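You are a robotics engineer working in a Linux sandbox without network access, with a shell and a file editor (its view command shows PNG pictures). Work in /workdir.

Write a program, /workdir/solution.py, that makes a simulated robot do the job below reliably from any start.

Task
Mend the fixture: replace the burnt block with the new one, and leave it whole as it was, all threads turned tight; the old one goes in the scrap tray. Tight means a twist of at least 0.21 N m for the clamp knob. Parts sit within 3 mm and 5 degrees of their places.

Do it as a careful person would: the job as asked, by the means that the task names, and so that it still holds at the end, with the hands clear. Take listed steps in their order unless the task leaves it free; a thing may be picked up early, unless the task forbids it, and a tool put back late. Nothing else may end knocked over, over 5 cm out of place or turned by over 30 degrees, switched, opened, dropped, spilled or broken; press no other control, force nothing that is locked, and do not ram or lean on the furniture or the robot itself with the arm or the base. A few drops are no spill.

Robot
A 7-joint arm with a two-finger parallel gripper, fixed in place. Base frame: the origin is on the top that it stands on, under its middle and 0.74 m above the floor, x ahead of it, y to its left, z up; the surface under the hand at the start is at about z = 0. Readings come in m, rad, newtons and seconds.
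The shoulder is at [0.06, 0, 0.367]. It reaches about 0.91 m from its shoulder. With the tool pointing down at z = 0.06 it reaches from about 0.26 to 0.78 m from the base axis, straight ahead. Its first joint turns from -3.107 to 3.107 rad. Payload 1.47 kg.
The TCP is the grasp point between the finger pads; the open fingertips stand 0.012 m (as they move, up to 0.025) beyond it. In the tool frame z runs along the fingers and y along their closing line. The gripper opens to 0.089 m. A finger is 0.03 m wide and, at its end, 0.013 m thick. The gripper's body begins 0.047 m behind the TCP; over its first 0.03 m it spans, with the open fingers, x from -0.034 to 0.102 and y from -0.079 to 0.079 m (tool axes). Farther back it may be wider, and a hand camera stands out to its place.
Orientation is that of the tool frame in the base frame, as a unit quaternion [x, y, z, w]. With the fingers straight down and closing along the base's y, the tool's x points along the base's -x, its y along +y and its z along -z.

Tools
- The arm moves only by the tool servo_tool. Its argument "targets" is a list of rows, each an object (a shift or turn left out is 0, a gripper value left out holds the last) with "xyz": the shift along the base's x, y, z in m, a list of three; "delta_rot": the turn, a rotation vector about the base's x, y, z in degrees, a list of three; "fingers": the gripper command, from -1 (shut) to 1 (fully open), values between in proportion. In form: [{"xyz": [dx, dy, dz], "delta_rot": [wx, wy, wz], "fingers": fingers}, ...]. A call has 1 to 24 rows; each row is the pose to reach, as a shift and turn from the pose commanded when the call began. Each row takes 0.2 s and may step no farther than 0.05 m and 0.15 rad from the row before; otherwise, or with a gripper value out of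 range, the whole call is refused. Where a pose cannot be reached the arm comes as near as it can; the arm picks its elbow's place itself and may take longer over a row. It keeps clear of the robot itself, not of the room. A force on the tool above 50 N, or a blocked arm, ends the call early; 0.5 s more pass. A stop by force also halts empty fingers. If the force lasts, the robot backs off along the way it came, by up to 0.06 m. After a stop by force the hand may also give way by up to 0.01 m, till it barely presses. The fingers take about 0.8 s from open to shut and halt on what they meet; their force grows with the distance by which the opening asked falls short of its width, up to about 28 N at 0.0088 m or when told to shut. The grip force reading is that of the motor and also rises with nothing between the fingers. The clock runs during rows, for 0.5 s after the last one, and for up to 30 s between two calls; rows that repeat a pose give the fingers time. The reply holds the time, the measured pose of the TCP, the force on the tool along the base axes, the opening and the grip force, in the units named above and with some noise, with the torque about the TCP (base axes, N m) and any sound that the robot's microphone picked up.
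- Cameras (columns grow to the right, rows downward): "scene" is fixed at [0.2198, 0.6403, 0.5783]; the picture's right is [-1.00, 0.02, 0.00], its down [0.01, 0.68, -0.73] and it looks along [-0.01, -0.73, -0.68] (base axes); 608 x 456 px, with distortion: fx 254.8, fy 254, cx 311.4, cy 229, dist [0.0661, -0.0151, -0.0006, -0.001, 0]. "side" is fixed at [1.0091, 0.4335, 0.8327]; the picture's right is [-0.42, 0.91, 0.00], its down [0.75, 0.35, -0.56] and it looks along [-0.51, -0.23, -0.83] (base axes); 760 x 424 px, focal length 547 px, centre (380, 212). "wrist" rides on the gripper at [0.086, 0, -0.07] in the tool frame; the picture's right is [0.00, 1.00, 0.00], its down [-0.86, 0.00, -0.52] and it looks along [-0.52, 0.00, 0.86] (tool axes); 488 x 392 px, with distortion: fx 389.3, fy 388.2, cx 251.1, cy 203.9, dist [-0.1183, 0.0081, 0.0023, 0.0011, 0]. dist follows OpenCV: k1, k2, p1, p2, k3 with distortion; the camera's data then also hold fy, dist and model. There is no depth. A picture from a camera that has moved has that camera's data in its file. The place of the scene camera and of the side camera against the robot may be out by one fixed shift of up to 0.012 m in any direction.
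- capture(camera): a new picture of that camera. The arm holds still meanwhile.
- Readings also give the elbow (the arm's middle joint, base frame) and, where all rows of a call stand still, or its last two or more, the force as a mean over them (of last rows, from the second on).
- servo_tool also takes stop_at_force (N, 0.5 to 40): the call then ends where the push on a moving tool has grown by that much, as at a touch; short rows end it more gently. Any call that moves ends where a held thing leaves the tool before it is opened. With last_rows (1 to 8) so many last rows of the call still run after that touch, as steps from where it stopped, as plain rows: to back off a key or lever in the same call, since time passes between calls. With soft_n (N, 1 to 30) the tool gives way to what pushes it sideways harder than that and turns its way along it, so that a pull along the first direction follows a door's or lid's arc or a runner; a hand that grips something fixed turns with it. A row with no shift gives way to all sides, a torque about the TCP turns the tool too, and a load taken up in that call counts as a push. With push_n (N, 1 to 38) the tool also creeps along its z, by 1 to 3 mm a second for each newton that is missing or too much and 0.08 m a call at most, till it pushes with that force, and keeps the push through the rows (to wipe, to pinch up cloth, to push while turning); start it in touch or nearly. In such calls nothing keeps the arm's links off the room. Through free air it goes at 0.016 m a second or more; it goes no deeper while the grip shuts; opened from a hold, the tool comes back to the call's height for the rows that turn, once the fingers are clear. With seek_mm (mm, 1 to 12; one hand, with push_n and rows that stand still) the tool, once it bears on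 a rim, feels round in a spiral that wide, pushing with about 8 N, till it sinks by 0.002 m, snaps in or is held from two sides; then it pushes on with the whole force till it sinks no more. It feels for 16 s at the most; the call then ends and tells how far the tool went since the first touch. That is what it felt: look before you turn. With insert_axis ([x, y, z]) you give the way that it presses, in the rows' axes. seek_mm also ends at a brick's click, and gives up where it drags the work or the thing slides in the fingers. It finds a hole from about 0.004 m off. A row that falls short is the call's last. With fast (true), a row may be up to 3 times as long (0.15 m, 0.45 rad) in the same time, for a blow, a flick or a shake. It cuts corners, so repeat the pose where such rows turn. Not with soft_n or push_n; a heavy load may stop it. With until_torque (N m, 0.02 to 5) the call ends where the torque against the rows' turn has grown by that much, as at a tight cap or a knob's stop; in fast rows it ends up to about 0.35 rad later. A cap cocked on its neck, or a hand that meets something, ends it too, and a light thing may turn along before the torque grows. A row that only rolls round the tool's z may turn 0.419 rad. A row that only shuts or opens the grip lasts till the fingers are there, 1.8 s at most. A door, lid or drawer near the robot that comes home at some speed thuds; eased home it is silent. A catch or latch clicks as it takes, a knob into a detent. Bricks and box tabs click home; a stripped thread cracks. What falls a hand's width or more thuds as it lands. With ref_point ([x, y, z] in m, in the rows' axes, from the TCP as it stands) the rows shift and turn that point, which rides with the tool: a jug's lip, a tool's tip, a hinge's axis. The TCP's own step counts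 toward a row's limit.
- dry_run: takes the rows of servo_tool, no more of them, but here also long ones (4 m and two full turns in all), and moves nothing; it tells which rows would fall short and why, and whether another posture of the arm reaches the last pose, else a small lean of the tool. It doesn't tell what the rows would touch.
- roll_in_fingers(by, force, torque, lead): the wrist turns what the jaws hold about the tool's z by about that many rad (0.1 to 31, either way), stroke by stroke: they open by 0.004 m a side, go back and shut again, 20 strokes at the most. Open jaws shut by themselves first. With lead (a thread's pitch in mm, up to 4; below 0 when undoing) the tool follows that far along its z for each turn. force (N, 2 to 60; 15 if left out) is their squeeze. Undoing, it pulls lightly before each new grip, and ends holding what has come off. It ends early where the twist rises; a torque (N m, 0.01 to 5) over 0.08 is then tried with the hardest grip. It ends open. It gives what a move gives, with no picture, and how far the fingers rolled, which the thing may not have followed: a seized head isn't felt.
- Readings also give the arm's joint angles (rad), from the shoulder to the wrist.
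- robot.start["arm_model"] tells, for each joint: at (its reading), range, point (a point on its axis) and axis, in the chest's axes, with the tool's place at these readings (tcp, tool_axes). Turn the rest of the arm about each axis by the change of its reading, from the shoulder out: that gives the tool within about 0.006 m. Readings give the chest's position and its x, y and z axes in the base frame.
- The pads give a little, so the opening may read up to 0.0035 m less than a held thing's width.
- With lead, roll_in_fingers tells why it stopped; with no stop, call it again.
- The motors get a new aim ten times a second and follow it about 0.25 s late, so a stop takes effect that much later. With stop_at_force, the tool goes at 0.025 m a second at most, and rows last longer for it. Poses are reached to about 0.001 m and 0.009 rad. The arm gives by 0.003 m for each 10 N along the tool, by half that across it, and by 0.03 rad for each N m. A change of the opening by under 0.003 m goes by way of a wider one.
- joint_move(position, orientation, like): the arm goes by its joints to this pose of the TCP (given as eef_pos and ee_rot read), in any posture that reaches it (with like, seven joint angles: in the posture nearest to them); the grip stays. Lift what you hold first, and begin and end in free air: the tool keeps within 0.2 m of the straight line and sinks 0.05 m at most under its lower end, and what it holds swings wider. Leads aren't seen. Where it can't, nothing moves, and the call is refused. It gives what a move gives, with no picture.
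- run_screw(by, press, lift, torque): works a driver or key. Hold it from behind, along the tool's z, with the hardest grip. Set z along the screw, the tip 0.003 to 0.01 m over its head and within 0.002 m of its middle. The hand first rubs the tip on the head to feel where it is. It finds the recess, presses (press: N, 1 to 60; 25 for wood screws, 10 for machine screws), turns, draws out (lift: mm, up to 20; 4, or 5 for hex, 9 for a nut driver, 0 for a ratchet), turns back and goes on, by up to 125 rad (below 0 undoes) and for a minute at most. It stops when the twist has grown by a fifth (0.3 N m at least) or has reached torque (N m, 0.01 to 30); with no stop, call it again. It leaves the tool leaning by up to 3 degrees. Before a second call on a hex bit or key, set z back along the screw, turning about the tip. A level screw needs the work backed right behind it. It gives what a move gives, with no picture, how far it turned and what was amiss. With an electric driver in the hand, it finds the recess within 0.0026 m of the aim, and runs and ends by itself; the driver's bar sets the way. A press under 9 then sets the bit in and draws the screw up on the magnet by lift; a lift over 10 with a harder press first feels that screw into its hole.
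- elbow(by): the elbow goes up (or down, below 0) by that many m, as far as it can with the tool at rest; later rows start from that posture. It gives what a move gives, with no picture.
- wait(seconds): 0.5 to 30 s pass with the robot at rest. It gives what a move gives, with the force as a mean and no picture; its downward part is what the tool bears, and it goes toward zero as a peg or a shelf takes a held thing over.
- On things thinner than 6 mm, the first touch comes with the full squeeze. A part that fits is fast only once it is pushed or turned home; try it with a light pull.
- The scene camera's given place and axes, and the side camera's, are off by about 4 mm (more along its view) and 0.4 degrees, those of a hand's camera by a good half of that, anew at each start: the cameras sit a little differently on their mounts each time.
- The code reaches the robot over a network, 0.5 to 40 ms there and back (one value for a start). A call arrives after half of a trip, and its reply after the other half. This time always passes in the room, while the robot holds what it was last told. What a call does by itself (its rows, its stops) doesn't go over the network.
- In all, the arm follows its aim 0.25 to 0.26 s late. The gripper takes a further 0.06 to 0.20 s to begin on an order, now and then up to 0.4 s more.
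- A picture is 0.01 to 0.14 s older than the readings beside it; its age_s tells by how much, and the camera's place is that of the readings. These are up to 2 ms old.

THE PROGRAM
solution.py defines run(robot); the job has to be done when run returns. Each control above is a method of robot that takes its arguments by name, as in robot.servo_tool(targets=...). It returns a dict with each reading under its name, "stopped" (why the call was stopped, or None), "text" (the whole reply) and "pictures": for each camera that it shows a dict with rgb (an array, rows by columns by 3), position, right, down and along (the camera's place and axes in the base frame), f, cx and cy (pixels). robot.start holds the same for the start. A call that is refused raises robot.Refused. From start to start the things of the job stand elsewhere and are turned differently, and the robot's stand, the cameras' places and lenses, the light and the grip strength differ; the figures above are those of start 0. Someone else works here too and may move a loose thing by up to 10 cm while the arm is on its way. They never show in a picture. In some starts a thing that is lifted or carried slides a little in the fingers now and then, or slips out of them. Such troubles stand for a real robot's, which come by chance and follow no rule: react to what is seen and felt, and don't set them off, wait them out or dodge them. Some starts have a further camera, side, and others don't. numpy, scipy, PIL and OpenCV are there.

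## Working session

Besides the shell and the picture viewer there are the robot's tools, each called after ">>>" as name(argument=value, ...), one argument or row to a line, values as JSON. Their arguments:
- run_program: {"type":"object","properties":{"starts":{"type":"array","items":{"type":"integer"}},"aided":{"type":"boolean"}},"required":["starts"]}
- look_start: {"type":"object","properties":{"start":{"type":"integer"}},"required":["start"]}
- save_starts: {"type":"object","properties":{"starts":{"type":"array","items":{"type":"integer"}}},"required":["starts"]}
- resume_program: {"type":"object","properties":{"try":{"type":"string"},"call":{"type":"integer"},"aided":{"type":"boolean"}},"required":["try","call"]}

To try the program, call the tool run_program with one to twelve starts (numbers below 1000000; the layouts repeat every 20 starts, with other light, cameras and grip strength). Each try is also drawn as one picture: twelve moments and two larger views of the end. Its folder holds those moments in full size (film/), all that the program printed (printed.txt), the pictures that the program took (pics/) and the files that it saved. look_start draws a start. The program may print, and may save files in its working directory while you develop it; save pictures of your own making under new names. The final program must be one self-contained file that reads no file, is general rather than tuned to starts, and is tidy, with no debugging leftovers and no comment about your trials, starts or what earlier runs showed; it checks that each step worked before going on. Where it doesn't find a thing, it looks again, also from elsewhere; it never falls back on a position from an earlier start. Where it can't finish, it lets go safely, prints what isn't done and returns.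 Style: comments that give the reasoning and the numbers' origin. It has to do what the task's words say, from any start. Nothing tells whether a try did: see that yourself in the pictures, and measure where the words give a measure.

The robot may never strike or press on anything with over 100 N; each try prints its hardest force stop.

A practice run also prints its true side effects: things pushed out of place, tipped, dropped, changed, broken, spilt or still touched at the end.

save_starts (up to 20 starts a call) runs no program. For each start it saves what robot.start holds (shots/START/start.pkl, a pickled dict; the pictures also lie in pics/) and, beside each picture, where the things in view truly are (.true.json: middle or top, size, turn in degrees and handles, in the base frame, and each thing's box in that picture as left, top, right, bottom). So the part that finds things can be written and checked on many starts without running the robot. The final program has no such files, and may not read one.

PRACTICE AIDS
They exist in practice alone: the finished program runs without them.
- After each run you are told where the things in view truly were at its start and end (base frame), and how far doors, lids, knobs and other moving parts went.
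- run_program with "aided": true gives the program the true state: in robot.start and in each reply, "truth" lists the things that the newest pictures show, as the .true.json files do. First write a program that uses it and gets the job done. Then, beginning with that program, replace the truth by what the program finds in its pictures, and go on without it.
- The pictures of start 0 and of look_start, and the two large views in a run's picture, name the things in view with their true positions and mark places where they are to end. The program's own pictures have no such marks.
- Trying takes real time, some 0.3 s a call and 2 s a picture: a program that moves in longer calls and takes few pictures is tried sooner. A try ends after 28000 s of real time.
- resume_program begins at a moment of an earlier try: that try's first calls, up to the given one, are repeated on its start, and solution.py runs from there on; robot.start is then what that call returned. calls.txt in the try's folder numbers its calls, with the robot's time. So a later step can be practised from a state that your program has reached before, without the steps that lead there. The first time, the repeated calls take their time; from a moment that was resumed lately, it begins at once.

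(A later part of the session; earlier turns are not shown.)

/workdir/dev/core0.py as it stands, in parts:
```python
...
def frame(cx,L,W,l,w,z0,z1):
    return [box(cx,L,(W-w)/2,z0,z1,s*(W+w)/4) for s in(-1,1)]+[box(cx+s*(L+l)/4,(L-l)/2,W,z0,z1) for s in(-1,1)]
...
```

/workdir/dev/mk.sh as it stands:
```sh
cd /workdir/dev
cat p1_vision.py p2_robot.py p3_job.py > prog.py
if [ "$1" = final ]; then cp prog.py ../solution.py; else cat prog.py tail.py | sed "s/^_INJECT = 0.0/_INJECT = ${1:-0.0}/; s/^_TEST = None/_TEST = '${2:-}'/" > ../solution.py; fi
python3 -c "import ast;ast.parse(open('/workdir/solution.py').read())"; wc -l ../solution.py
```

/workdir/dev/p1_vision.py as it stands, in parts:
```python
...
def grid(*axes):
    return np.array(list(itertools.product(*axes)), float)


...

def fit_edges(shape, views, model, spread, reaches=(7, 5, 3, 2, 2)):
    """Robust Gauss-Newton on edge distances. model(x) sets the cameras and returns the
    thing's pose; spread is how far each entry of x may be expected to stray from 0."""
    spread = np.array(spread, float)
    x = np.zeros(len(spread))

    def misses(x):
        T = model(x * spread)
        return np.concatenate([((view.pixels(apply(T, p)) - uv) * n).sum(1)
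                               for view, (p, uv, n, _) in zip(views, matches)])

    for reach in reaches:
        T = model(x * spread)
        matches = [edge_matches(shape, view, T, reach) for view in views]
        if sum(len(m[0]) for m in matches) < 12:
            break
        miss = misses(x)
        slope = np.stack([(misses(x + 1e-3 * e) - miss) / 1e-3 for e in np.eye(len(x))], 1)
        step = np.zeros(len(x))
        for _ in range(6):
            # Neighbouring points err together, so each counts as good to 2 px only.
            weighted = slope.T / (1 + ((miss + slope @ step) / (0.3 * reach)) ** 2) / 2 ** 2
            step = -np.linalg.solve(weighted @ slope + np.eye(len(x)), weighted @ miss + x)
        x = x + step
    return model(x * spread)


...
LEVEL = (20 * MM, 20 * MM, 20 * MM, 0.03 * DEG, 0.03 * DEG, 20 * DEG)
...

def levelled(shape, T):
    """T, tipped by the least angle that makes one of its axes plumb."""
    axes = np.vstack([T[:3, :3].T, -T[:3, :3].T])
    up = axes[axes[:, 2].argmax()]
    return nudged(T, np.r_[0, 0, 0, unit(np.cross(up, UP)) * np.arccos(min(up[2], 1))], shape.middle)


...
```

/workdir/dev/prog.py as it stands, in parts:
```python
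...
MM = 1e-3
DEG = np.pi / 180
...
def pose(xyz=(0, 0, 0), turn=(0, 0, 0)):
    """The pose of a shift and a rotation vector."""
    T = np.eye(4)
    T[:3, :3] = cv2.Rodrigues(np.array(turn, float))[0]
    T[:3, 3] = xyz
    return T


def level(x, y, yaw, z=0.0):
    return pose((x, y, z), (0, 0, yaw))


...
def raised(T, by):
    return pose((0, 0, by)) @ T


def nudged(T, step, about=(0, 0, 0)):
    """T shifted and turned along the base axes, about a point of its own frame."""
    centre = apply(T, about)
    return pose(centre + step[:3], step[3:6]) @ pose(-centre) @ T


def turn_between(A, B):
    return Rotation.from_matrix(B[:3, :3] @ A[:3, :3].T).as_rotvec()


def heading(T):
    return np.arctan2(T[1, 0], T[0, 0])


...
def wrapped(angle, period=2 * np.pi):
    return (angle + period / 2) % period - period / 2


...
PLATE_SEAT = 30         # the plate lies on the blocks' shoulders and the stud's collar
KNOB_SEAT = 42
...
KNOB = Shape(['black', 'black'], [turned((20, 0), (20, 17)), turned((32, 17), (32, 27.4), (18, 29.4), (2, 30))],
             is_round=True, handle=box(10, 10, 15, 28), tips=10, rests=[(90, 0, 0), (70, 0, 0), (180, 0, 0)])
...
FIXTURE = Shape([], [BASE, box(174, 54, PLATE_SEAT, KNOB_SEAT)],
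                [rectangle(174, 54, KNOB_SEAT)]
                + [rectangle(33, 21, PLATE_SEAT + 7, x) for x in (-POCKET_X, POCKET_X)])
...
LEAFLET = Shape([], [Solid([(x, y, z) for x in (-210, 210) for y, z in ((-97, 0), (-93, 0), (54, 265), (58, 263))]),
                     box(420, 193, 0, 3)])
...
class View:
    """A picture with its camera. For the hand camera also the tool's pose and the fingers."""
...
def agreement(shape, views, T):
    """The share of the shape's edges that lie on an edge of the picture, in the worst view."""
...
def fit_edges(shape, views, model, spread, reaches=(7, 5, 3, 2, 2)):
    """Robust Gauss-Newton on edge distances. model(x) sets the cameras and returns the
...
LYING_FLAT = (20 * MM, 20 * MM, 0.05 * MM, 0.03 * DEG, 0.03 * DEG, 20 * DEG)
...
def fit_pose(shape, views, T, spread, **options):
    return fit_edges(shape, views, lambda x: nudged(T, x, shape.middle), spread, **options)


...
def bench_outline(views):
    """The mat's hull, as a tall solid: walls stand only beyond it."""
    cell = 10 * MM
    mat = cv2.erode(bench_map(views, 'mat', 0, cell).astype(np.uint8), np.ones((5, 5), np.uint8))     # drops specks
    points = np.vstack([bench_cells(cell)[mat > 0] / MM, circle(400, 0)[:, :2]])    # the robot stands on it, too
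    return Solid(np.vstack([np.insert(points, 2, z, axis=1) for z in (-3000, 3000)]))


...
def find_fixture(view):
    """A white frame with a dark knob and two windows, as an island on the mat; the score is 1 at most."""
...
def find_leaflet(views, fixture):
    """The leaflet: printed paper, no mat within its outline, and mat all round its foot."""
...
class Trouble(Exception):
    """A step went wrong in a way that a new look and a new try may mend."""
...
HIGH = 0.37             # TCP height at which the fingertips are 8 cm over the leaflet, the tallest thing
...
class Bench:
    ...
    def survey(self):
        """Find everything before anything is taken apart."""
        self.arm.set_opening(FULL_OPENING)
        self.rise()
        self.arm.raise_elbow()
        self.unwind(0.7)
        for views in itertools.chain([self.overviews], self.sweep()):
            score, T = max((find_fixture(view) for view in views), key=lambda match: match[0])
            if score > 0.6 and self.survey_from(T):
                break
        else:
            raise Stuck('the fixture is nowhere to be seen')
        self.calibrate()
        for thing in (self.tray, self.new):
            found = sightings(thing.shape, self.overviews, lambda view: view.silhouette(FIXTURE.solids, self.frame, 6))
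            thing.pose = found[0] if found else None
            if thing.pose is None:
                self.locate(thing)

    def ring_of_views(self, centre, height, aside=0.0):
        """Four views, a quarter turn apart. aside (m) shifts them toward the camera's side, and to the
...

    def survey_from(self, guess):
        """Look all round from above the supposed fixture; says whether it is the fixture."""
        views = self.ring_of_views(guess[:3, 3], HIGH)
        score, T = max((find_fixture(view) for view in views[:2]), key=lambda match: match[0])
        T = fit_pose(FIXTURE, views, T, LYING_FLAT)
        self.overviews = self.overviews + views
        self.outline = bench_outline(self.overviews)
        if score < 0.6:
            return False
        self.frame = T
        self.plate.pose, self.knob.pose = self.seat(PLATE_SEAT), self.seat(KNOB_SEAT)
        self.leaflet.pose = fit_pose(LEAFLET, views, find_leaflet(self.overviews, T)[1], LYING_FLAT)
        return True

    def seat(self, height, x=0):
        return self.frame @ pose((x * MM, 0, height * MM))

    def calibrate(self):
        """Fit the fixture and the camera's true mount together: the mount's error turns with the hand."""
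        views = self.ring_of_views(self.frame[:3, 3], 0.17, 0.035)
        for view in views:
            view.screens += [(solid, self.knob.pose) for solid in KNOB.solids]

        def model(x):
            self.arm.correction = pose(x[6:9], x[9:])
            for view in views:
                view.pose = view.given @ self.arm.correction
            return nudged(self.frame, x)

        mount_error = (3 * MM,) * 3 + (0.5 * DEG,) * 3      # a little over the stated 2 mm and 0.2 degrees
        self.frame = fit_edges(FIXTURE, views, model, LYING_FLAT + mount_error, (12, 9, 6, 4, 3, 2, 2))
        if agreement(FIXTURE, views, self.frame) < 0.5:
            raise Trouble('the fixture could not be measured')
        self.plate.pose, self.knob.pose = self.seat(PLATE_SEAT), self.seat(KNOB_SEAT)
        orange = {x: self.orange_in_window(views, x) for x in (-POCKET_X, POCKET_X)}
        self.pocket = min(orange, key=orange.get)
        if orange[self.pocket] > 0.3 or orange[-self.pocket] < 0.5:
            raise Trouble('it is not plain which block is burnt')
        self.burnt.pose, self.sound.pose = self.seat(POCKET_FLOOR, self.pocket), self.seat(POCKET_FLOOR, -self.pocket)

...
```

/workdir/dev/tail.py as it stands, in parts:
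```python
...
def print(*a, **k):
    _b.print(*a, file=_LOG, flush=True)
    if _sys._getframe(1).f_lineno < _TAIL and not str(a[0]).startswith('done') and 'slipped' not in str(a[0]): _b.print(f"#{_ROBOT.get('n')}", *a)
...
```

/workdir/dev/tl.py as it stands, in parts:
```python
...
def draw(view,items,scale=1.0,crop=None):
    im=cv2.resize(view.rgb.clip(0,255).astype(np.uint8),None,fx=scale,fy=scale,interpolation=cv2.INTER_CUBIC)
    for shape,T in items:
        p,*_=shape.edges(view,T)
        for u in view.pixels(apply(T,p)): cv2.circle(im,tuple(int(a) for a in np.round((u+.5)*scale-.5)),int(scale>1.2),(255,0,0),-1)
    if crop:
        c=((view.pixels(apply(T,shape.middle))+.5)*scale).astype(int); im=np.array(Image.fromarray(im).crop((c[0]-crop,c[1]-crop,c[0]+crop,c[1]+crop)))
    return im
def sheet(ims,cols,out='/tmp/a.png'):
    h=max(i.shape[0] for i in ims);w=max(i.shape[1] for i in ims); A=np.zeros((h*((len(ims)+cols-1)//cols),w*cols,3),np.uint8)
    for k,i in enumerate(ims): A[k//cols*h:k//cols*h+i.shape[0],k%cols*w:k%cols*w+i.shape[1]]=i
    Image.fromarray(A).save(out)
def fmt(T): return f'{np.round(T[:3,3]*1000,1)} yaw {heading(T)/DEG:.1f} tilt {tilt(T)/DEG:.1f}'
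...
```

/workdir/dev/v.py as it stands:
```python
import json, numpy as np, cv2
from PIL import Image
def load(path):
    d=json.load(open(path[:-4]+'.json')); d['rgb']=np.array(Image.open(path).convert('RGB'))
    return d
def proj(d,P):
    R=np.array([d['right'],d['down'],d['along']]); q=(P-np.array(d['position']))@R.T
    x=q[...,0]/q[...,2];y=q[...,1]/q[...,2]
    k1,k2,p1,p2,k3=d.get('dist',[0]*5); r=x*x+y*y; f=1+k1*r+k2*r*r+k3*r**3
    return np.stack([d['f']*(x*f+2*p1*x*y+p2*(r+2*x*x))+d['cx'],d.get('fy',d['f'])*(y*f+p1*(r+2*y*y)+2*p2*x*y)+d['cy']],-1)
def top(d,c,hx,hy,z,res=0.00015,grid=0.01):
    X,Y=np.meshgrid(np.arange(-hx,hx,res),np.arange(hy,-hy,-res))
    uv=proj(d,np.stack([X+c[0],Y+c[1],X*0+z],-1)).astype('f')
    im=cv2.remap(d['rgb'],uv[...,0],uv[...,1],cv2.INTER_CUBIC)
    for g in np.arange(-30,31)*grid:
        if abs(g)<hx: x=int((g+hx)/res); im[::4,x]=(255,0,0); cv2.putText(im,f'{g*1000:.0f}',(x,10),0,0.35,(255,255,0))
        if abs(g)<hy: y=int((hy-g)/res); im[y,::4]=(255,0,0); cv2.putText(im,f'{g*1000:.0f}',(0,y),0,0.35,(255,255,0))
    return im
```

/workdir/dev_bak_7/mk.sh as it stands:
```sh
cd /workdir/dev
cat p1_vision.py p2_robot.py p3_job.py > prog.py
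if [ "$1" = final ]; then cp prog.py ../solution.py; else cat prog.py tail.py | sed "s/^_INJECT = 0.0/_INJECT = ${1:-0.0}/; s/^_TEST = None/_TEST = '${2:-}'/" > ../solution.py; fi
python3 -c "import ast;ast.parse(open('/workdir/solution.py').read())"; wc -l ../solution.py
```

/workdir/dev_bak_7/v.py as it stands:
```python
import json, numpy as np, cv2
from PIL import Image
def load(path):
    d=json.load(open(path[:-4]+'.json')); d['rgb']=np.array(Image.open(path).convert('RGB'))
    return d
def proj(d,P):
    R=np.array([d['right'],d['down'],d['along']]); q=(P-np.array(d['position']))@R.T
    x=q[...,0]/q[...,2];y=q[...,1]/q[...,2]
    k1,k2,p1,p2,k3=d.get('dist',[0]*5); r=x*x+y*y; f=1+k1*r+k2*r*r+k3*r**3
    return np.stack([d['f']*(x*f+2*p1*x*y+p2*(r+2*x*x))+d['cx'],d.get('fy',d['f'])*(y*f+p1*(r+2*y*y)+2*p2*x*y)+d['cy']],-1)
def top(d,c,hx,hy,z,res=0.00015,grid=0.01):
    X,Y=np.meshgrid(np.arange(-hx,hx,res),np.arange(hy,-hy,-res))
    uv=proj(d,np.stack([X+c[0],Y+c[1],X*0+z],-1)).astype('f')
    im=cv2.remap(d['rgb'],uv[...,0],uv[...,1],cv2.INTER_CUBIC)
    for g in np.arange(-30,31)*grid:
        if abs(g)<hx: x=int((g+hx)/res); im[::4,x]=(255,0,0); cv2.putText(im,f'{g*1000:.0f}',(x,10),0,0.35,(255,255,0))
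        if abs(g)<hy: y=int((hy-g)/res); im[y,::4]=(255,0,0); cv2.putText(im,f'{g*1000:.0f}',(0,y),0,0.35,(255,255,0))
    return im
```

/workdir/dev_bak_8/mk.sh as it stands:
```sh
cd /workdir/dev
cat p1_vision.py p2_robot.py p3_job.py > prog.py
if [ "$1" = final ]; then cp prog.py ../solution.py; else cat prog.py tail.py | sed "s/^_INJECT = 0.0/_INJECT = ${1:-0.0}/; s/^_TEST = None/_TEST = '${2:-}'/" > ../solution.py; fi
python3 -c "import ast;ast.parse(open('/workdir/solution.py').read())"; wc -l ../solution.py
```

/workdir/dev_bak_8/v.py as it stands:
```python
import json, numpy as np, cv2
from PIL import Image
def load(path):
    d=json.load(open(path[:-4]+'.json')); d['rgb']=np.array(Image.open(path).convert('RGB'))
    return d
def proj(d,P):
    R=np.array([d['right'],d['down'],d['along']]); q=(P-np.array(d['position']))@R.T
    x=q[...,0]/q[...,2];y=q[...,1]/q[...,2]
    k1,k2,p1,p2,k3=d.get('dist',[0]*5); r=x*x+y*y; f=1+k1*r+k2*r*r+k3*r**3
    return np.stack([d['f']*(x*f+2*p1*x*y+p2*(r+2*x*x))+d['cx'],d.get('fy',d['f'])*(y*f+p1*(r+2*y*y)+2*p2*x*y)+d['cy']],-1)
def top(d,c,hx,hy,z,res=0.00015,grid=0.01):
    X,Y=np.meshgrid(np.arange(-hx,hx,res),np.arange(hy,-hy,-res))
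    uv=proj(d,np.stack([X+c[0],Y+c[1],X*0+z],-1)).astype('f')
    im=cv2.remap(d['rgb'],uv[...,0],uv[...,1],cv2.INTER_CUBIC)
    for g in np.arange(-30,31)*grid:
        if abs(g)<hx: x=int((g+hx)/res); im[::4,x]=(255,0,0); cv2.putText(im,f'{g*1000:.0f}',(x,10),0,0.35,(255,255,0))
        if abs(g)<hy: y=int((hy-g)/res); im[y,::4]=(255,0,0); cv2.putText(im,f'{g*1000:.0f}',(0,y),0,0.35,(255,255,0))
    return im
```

```bash
cd /workdir/dev; cat > t48.py <<'E'
import v as _v, tl; tl._v=_v
from tl import *
import sys
def wrist_files(run): return [f for f in sorted(glob.glob(f'../runs/{run}/pics/*_wrist.png'),key=lambda f:int(os.path.basename(f).split('_')[0])) if not os.path.basename(f).startswith('000')]
def load_views(run,k=0):
    fs=wrist_files(run)[8*k:8*k+8]
    return [View(_v.load(f),mount,np.eye(4),.089) for f in fs]
def rough(V):
    score,T=max((find_fixture(v) for v in V[:2]),key=lambda m:m[0])
    return score,T,fit_pose(FIXTURE,V[:4],T,LYING_FLAT)
def cal(V,F,reaches=(12,9,6,4,3,2,2),err=(3*MM,)*3+(.5*DEG,)*3):
    for v in V: v.screens=v.screens[:4]+[(s,F@pose((0,0,KNOB_SEAT*MM))) for s in KNOB.solids]
    def model(x):
        for v in V: v.pose=v.given@pose(x[6:9],x[9:])
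        return nudged(F,x)
    T=fit_edges(FIXTURE,V,model,LYING_FLAT+err,reaches)
    C=inv(V[0].given)@V[0].pose
    return T,C,agreement(FIXTURE,V,T)
def fc(C): return f'{np.round(C[:3,3]*1000,1)} {np.round(turn_between(np.eye(4),C)/DEG,2)}'
if __name__=='__main__':
    ims=[]
    for run,k,truth in (('061_start1078',0,level(.52,.25,0)),('061_start1071',0,level(.42,.25,0)),('061_start1071',1,level(.42,.25,0))):
        V=load_views(run,k); s,T0,T1=rough(V)
        print(run,'%.2f'%s,fmt(T0),'|',fmt(T1),'agree %.2f'%agreement(FIXTURE,V[:4],T1))
        T,C,a=cal(V[4:],T1); print('  from rough',fmt(T),fc(C),'%.2f'%a)
        if k==0: ims+=[draw(v,[(FIXTURE,T)],1.0) for v in V[4:]]
        T,C,a=cal(V[4:],truth); print('  from truth',fmt(T),fc(C),'%.2f'%a)
    sheet(ims,4)
E
OMP_NUM_THREADS=1 python3 t48.py
```

```text
061_start1078 0.81 [514. 250.   0.] yaw 0.0 tilt 0.0 | [514.5 249.9  -0. ] yaw 0.0 tilt 0.0 agree 0.22
  from rough [516.4 249.8  -0. ] yaw 3.1 tilt 0.0 [-4.4 -2.4  1.3] [-0.1   1.92 -2.51] 0.61
  from truth [520.  249.8   0. ] yaw 0.1 tilt 0.0 [ 3.5 -1.4  2.1] [-0.19  0.24  0.03] 0.88
061_start1071 0.82 [422. 254.   0.] yaw 0.0 tilt 0.0 | [425.6 254.1  -0. ] yaw 0.1 tilt 0.0 agree 0.35
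  from rough [425.7 254.9  -0. ] yaw 0.2 tilt 0.0 [ 0.5 -1.1 -4. ] [-0.43  0.05 -0.08] 0.27
  from truth [420.8 250.   -0. ] yaw 0.2 tilt 0.0 [-2.3  3.2 -0.7] [-0.54 -0.21 -0.11] 0.94
061_start1071 0.82 [426. 254.   0.] yaw 0.0 tilt 0.0 | [425.8 254.1  -0. ] yaw 0.1 tilt 0.0 agree 0.34
  from rough [425.5 254.7  -0. ] yaw 0.4 tilt 0.0 [ 0.6 -1.1 -3.8] [-0.48  0.   -0.23] 0.27
  from truth [420.8 250.   -0. ] yaw 0.4 tilt 0.0 [-2.4  3.3 -0.8] [-0.53 -0.17 -0.23] 0.95
```

View /tmp/a.png

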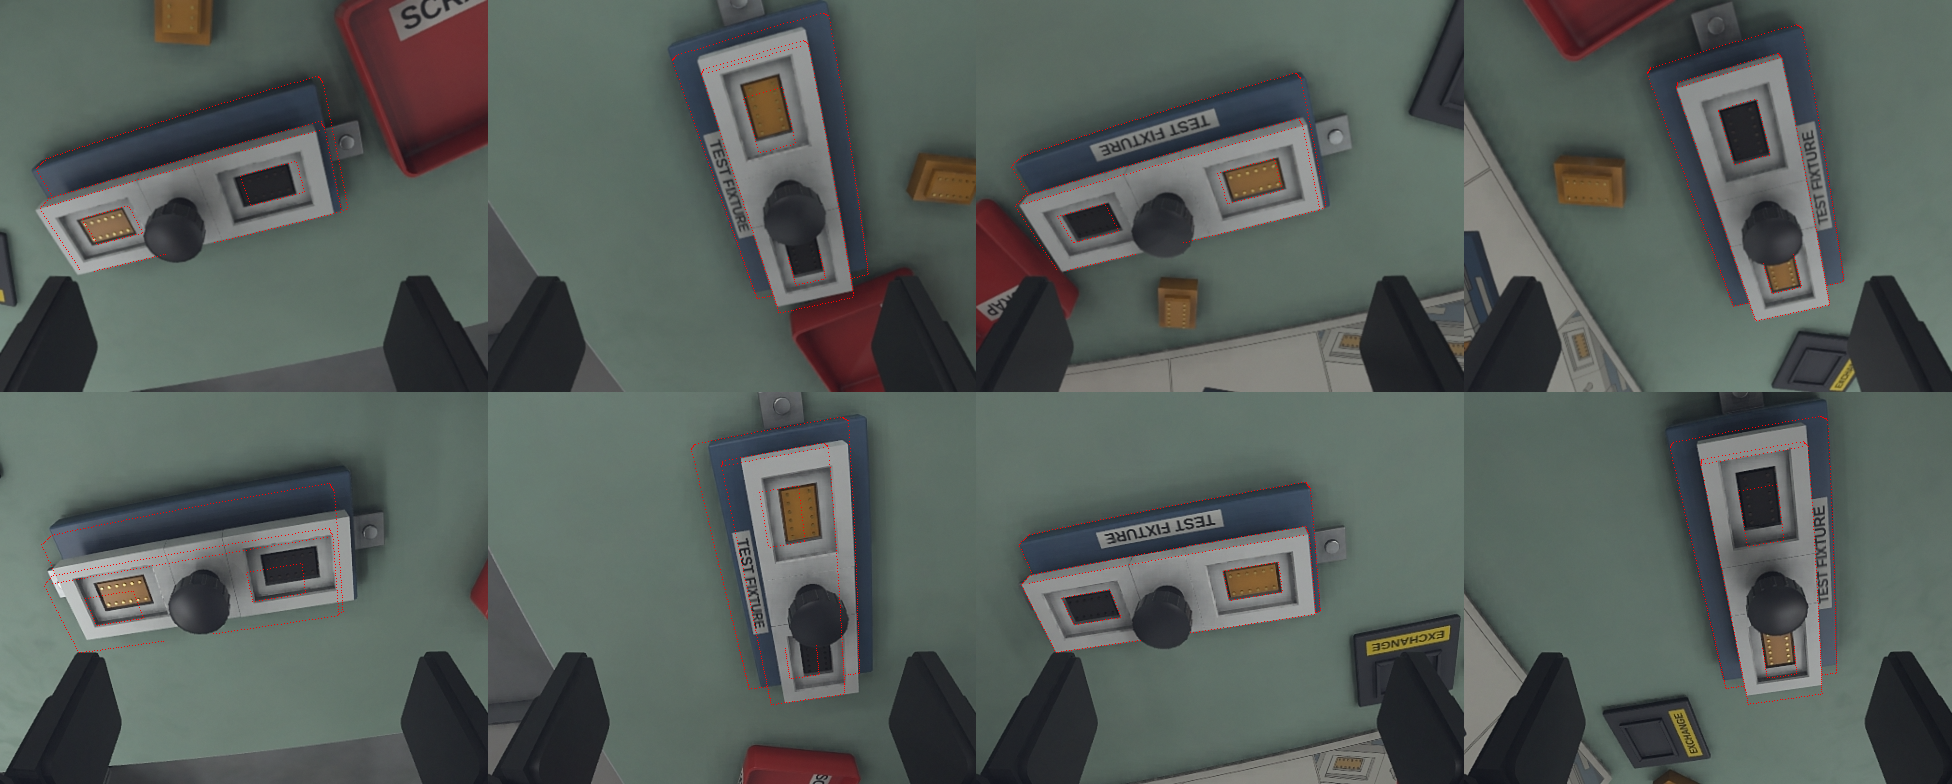

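```bash
cd /workdir/dev; nproc; cat ../shots/10/pics/000_scene.true.json | head -c 700; echo; cat > t49.py <<'E'
from t48 import *
from multiprocessing import Pool
def truth_of(s):
    for f in glob.glob(f'../shots/{s%20}/pics/*.true.json'):
        d=json.load(open(f)); d=d if isinstance(d,list) else d.get('things',d)
        for t in d:
            if t['name']=='clamp knob': return level(*t['centre'][:2],t['yaw']*DEG)
def usable(run):
    fs=wrist_files(run)[:8]
    if len(fs)<8: return False
    z=[json.load(open(f[:-3]+'json'))['position'][2] for f in fs]
    return min(z[:4])>.42 and max(z[4:])<.33 and min(z[4:])>.2
def runs():
    seen={}
    for r in sorted(os.listdir('../runs')):
        if '_start' in r and int(r[:3])>=20 and usable(r): seen[int(r.split('start')[1])]=r
    return list(seen.values())
def err(T,F): return np.round((T-F)[:2,3]*1000,1),round(wrapped(heading(T)-heading(F),np.pi)/DEG,2)
def one(run):
    F=truth_of(int(run.split('start')[1])); V=load_views(run); s,T0,T1=rough(V)
    T,C,a=cal(V[4:],T1); T2,C2,a2=cal(V[4:],F)
    return run,F,T0,T1,T,C,a,T2,C2,a2
if __name__=='__main__':
    R_=runs(); print(len(R_))
    out=Pool(os.cpu_count()).map(one,R_); pickle.dump(out,open('/tmp/cal.pkl','wb'))
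    for run,F,T0,T1,T,C,a,T2,C2,a2 in out:
        if a<.85 or norm((T-T2)[:2,3])>.5*MM: print(run,'pattern',*err(T0,F),'rough',*err(T1,F),'cal',*err(T,F),'%.2f'%a,'| ref',*err(T2,F),fc(C2),'%.2f'%a2)
    sh=np.array([o[8][:3,3] for o in out])*1000; ro=np.array([turn_between(np.eye(4),o[8]) for o in out])/DEG
    print('shift sd',sh.std(0),'mean',sh.mean(0),'max',np.abs(sh).max(0)); print('rot sd',ro.std(0),ro.mean(0),np.abs(ro).max(0)); print('agree',np.percentile([o[9] for o in out],(0,2,10,50)))
    print('pattern err',np.percentile([norm((o[2]-o[1])[:2,3])*1000 for o in out],(50,90,100)),np.percentile([abs(err(o[2],o[1])[1]) for o in out],(50,90,100)))
E
time OMP_NUM_THREADS=1 python3 t49.py
```

```text
2
{"time_s": 0.0, "things": [{"name": "block", "centre": [0.409, 0.197, 0.026], "size": [0.044, 0.03, 0.02], "yaw": 45.0, "tilt": 0, "foot_top_z": [0.016, 0.036], "box": [379, 328, 387, 333]}, {"name": "block", "centre": [0.282, 0.056, 0.01], "size": [0.044, 0.03, 0.02], "yaw": -119.0, "tilt": 0, "foot_top_z": [0.0, 0.02], "box": [341, 346, 355, 359]}, {"name": "guide plate", "centre": [0.445, 0.233, 0.036], "size": [0.174, 0.054, 0.012], "yaw": 45.0, "tilt": 0, "foot_top_z": [0.03, 0.042], "box": [373, 316, 413, 339]}, {"name": "clamp knob", "centre": [0.445, 0.233, 0.057], "size": [0.032, 0.032, 0.03], "yaw": 45.0, "tilt": 0, "foot_top_z": [0.042, 0.072], "box": [390, 317, 398, 327]}, {"name
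86
039_start205 pattern [-2.  0.] 0.0 rough [-0.9  1. ] 0.05 cal [ 0.2 -0.2] -0.19 0.85 | ref [ 0.2 -0.2] -0.19 [-0.1  1.9 -0.9] [-0.15 -0.05  0.22] 0.84
038_start207 pattern [ 0. -6.] 0.0 rough [ 0.7 -4. ] -0.29 cal [ 0.2 -0.3] -0.12 0.84 | ref [ 0.2 -0.3] -0.12 [ 1.1  0.8 -1.7] [0.16 0.3  0.11] 0.84
043_start252 pattern [ 1. -1.] 0.0 rough [-0.2 -0.5] -0.76 cal [ 0.6 -0.3] 0.18 0.81 | ref [ 0.6 -0.3] 0.18 [-0.1  0.4 -1.5] [-0.45 -0.04  0.03] 0.81
044_start257 pattern [ 0. -6.] 0.0 rough [-0.3 -4.7] -1.86 cal [ 0.1 -0.3] -0.35 0.83 | ref [ 0.1 -0.3] -0.36 [ 3.2  0.4 -1.8] [-0.01  0.21  0.29] 0.83
050_start286 pattern [0. 2.] 0.0 rough [-0.4  0. ] -0.25 cal [-0.1  0.4] -0.2 0.84 | ref [-0.1  0.4] -0.2 [-1.5  1.  -5.1] [-0.03  0.39  0.11] 0.84
051_start1047 pattern [0. 2.] 0.0 rough [-0.1  0.7] -0.21 cal [0.1 0.4] -0.05 0.82 | ref [0.1 0.4] -0.05 [0.2 0.5 0.9] [-0.03 -0.01 -0.2 ] 0.82
057_start5012 pattern [ 1. -5.] 0.0 rough [0.2 0.2] 0.11 cal [0.3 0.1] 0.02 0.85 | ref [0.3 0.1] 0.02 [-1.4  1.4 -1.5] [-0.58 -0.22  0.04] 0.85
059_start1067 pattern [ 0. -2.] 0.0 rough [ 1.1 -0.2] 0.37 cal [ 0.5 -0.1] -0.1 0.82 | ref [ 0.5 -0. ] -0.1 [-0.7  1.8 -3.7] [-0.17  0.05  0.1 ] 0.82
061_start1071 pattern [2. 4.] 0.0 rough [5.6 4.1] 0.13 cal [5.7 4.9] 0.23 0.27 | ref [0.8 0. ] 0.22 [-2.3  3.2 -0.6] [-0.53 -0.21 -0.11] 0.94
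060_start1074 pattern [4. 2.] 0.0 rough [-0.4  2.9] 1.62 cal [-0.1  0.8] -0.07 0.83 | ref [-0.1  0.8] -0.07 [-2.9  0.1 -0.1] [0.11 0.02 0.33] 0.82
060_start1076 pattern [6. 0.] 0.0 rough [-0.2 -0.8] -0.05 cal [-0.  -0.2] 0.15 0.84 | ref [-0.  -0.2] 0.15 [2.9 0.4 1.5] [-0.24 -0.15 -0.  ] 0.84
061_start1078 pattern [-6.  0.] 0.0 rough [-5.5 -0.1] 0.02 cal [-3.6 -0.2] 3.12 0.61 | ref [-0.  -0.2] 0.12 [ 3.5 -1.4  2.1] [-0.19  0.24  0.03] 0.88
shift sd [1.4838309  1.56617997 2.52609359] mean [-0.02392692 -0.59908797 -0.46282223] max [3.87655832 4.5209924  6.46314231]
rot sd [0.20492082 0.15426668 0.19671089] [-0.3628409   0.01340068  0.0381548 ] [0.79761924 0.5240213  0.59118197]
agree [0.81167883 0.82100993 0.84678856 0.91636518]
pattern err [2.         4.78557773 6.        ] [0. 0. 0.]
real	2m13.257s
user	3m49.552s
sys	0m14.432s
```

```bash
cd /workdir/dev; python3 - <<'E'
s=open('p1_vision.py').read()
old='''def fit_edges(shape, views, model, spread, reaches=(7, 5, 3, 2, 2)):
    """Robust Gauss-Newton on edge distances. model(x) sets the cameras and returns the
    thing's pose; spread is how far each entry of x may be expected to stray from 0."""
    spread = np.array(spread, float)
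    x = np.zeros(len(spread))
'''
new='''def fit_edges(shape, views, model, spread, reaches=(7, 5, 3, 2, 2), start=0):
    """Robust Gauss-Newton on edge distances. model(x) sets the cameras and returns the
    thing's pose; spread is how far each entry of x may be expected to stray from 0."""
    spread = np.array(spread, float)
    x = start / spread
'''
assert old in s; s=s.replace(old,new)
old='''def levelled(shape, T):'''
new='''MOUNT_ERROR = (3 * MM,) * 3 + (0.5 * DEG,) * 3      # a little over the stated 2 mm and 0.2 degrees


def fit_mount(views, T):
    """The fixture's pose and the hand camera's correction, fitted together to views from all round: the mount's
    error turns with the hand. It can shift a picture by more than lies between two edges, so the fit is
    started from where each view by itself shows the fixture."""
    def model(x):
        for view in views:
            view.pose = view.given @ pose(x[6:9], x[9:])
        return nudged(T, x)

    def own_fit(view):
        fits = [fit_pose(FIXTURE, [view], pose(shift) @ T, LEVEL) for shift in grid((-7, 0, 7), (-7, 0, 7), (0,)) * MM]
        return max(fits, key=lambda fit: agreement(FIXTURE, [view], fit))

    model(np.zeros(12))
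    owns = [own_fit(view) for view in views]
    # A view shows the fixture at its true place, less the camera's shift.
    rates = np.vstack([np.c_[np.eye(3, 2), -view.given[:3, :3]] for view in views])
    x, y, *shift = np.linalg.lstsq(rates, np.ravel([(own - T)[:3, 3] for own in owns]), rcond=None)[0]
    yaw = np.median([turn_between(T, own)[2] for own in owns])
    fit = fit_edges(FIXTURE, views, model, LYING_FLAT + MOUNT_ERROR, start=np.r_[x, y, 0, 0, 0, yaw, shift, 0, 0, 0])
    return fit, inv(views[0].given) @ views[0].pose


def levelled(shape, T):'''
assert s.count(old)==1; s=s.replace(old,new)
open('p1_vision.py','w').write(s)
E
bash mk.sh; cat > t50.py <<'E'
from t49 import *
import sys
OUT=pickle.load(open('/tmp/cal.pkl','rb'))
SD=float(sys.argv[1]) if len(sys.argv)>1 else 0
def one(o):
    run,F,T0,T1,T,C,a,T2,C2,a2=o; V=load_views(run); rng=np.random.default_rng(int(run.split('start')[1]))
    E=pose(rng.normal(0,SD,3)*MM,rng.normal(0,SD/10,3)*DEG)
    for v in V: v.given=v.pose=v.given@E
    if SD: T0=nudged(T0,np.r_[rng.uniform(-3,3,2)*MM,0,0,0,rng.uniform(-3,3)*DEG])
    t=time.process_time(); Th,Ch=fit_mount(V[:4],T0); ah=agreement(FIXTURE,V[:4],Th)
    for v in V[4:]: v.screens+=[(s,Th@pose((0,0,KNOB_SEAT*MM))) for s in KNOB.solids]
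    Tl,Cl=fit_mount(V[4:],Th); al=agreement(FIXTURE,V[4:],Tl)
    return run,F,Th,E@Ch,ah,Tl,E@Cl,al,T2,C2,time.process_time()-t,Cl
if __name__=='__main__':
    out=Pool(2).map(one,OUT)
    for run,F,Th,Ch,ah,Tl,Cl,al,T2,C2,t,Cs in out:
        if al<.8 or ah<.6 or norm((Th-T2)[:2,3])>1.5*MM or norm((Tl-T2)[:2,3])>.3*MM or run.startswith('061'): print(run,'high',*err(Th,F),fc(Ch),'%.2f'%ah,'low',*err(Tl,F),fc(Cl),'%.2f'%al,'| ref',*err(T2,F),fc(C2),'| total',fc(Cs))
    print('cpu',np.mean([o[10] for o in out]),'agree high',np.percentile([o[4] for o in out],(0,10,50)),'low',np.percentile([o[7] for o in out],(0,10,50)))
    print('corr diff low',np.percentile([norm((o[6]-o[9])[:3,3])*1000 for o in out],(50,90,100)),'high',np.percentile([norm((o[3]-o[9])[:3,3])*1000 for o in out],(50,90,100)))
E
time OMP_NUM_THREADS=1 python3 t50.py 0
```

```text
2150 ../solution.py
061_start1071 high [ 0.9 -0. ] 0.11 [-1.9  3.9 -1.8] [-0.23 -0.19 -0.05] 0.87 low [0.8 0. ] 0.22 [-2.3  3.2 -0.6] [-0.54 -0.21 -0.11] 0.94 | ref [0.8 0. ] 0.22 [-2.3  3.2 -0.6] [-0.53 -0.21 -0.11] | total [-2.3  3.2 -0.6] [-0.54 -0.21 -0.11]
061_start1078 high [-0.2 -0.2] 0.02 [ 2.7 -0.8  2. ] [0.12 0.4  0.14] 0.88 low [-0.  -0.2] 0.12 [ 3.5 -1.4  2.1] [-0.19  0.24  0.03] 0.88 | ref [-0.  -0.2] 0.12 [ 3.5 -1.4  2.1] [-0.19  0.24  0.03] | total [ 3.5 -1.4  2.1] [-0.19  0.24  0.03]
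cpu 5.966777302500001 agree high [0.82771536 0.87426025 0.88459752] low [0.80994152 0.84619643 0.91634266]
corr diff low [0.00857257 0.0169284  0.02910418] high [1.69070098 2.87296954 3.63324259]
real	5m29.129s
user	9m16.136s
sys	0m1.977s
```

```bash
cd /workdir/dev; python3 - <<'E'
s=open('p2_robot.py').read()
a=s.index("    def survey_from(self, guess):"); b=s.index("        orange = {x: self.orange_in_window")
new='''    def survey_from(self, guess):
        """Look all round from above the supposed fixture; says whether it is the fixture."""
        views = self.ring_of_views(guess[:3, 3], HIGH)
        score, T = max((find_fixture(view) for view in views[:2]), key=lambda match: match[0])
        found = score > 0.6 and self.calibrate(views, T)
        self.overviews = self.overviews + views
        self.outline = bench_outline(self.overviews)
        if found:
            self.leaflet.pose = fit_pose(LEAFLET, views, find_leaflet(self.overviews, self.frame)[1], LYING_FLAT)
        return found

    def seat(self, height, x=0):
        return self.frame @ pose((x * MM, 0, height * MM))

    def calibrate(self, views, guess):
        """Measure the fixture and the camera's mount; says whether that worked. Everything else hangs on it, so a
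        fit must match most edges (a true one has 0.8 or more), and leave the camera within 3 spreads of its aim."""
        for view in views:
            view.screens += [(solid, raised(guess, KNOB_SEAT * MM)) for solid in KNOB.solids]
        T, correction = fit_mount(views, guess)
        if agreement(FIXTURE, views, T) < 0.65 or norm(turn_between(np.eye(4), correction)) > 3 * MOUNT_ERROR[-1]:
            for view in views:
                view.pose = view.given @ self.arm.correction
            return False
        self.frame, self.arm.correction = T, correction
        self.plate.pose, self.knob.pose = self.seat(PLATE_SEAT), self.seat(KNOB_SEAT)
        return True

    def inspect(self):
        """Measure the fixture finely from close by, and see which of its blocks is burnt."""
        views = self.ring_of_views(self.frame[:3, 3], 0.17, 0.035)
        if not self.calibrate(views, self.frame):
            raise Trouble('the fixture could not be measured')
'''
s=s[:a]+new+s[b:]
old="        self.calibrate()\n"; assert s.count(old)==1; s=s.replace(old,"        self.inspect()\n")
open('p2_robot.py','w').write(s)
E
bash mk.sh; awk 'length>120' prog.py; grep -n "calibrate\|survey" sim.py t44.py tail.py | cut -c1-160; time OMP_NUM_THREADS=1 python3 t50.py 2.5
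```

```text
2149 ../solution.py
sim.py:11:        L=open(f).read().split('\n'); k=[i for i,l in enumerate(L) if l.startswith(' survey: frame')]
tail.py:42:_wrap(Bench, 'survey', lambda s, r: print(' survey: frame', _fmt(s.frame), _err(s.plate, s.plate.pose), 'corr', np.round(s.arm.correction[:3,3]*1000,
tail.py:92:    _survey = Bench.survey
tail.py:93:    def _survey2(self):
tail.py:94:        _survey(self); _flip(self, -2.8)
tail.py:95:    Bench.survey = _survey2
061_start1071 high [ 0.8 -0. ] 0.33 [-0.6  6.8 -1. ] [ 0.17 -0.27 -0.33] 0.87 low [0.8 0. ] 0.22 [-2.3  3.4 -0.6] [-0.5  -0.22 -0.11] 0.94 | ref [0.8 0. ] 0.22 [-2.3  3.2 -0.6] [-0.53 -0.21 -0.11] | total [-5.9 -1.3 -3.4] [-0.7 -0.4  0.1]
061_start1078 high [-0.2 -0.2] 0.08 [ 2.5 -0.8  2.3] [0.13 0.44 0.1 ] 0.88 low [-0.  -0.2] 0.12 [ 3.5 -1.5  2.1] [-0.19  0.24  0.03] 0.88 | ref [-0.  -0.2] 0.12 [ 3.5 -1.4  2.1] [-0.19  0.24  0.03] | total [ 3.  -1.1 -0.8] [-0.17  0.08  0.03]
cpu 5.707731107569768 agree high [0.82397004 0.87372746 0.88551183] low [0.80819912 0.84927505 0.91547049]
corr diff low [0.13506331 0.27941426 0.50654128] high [2.48249894 4.13949791 5.95269714]
real	4m53.868s
user	8m53.370s
sys	0m1.514s
```

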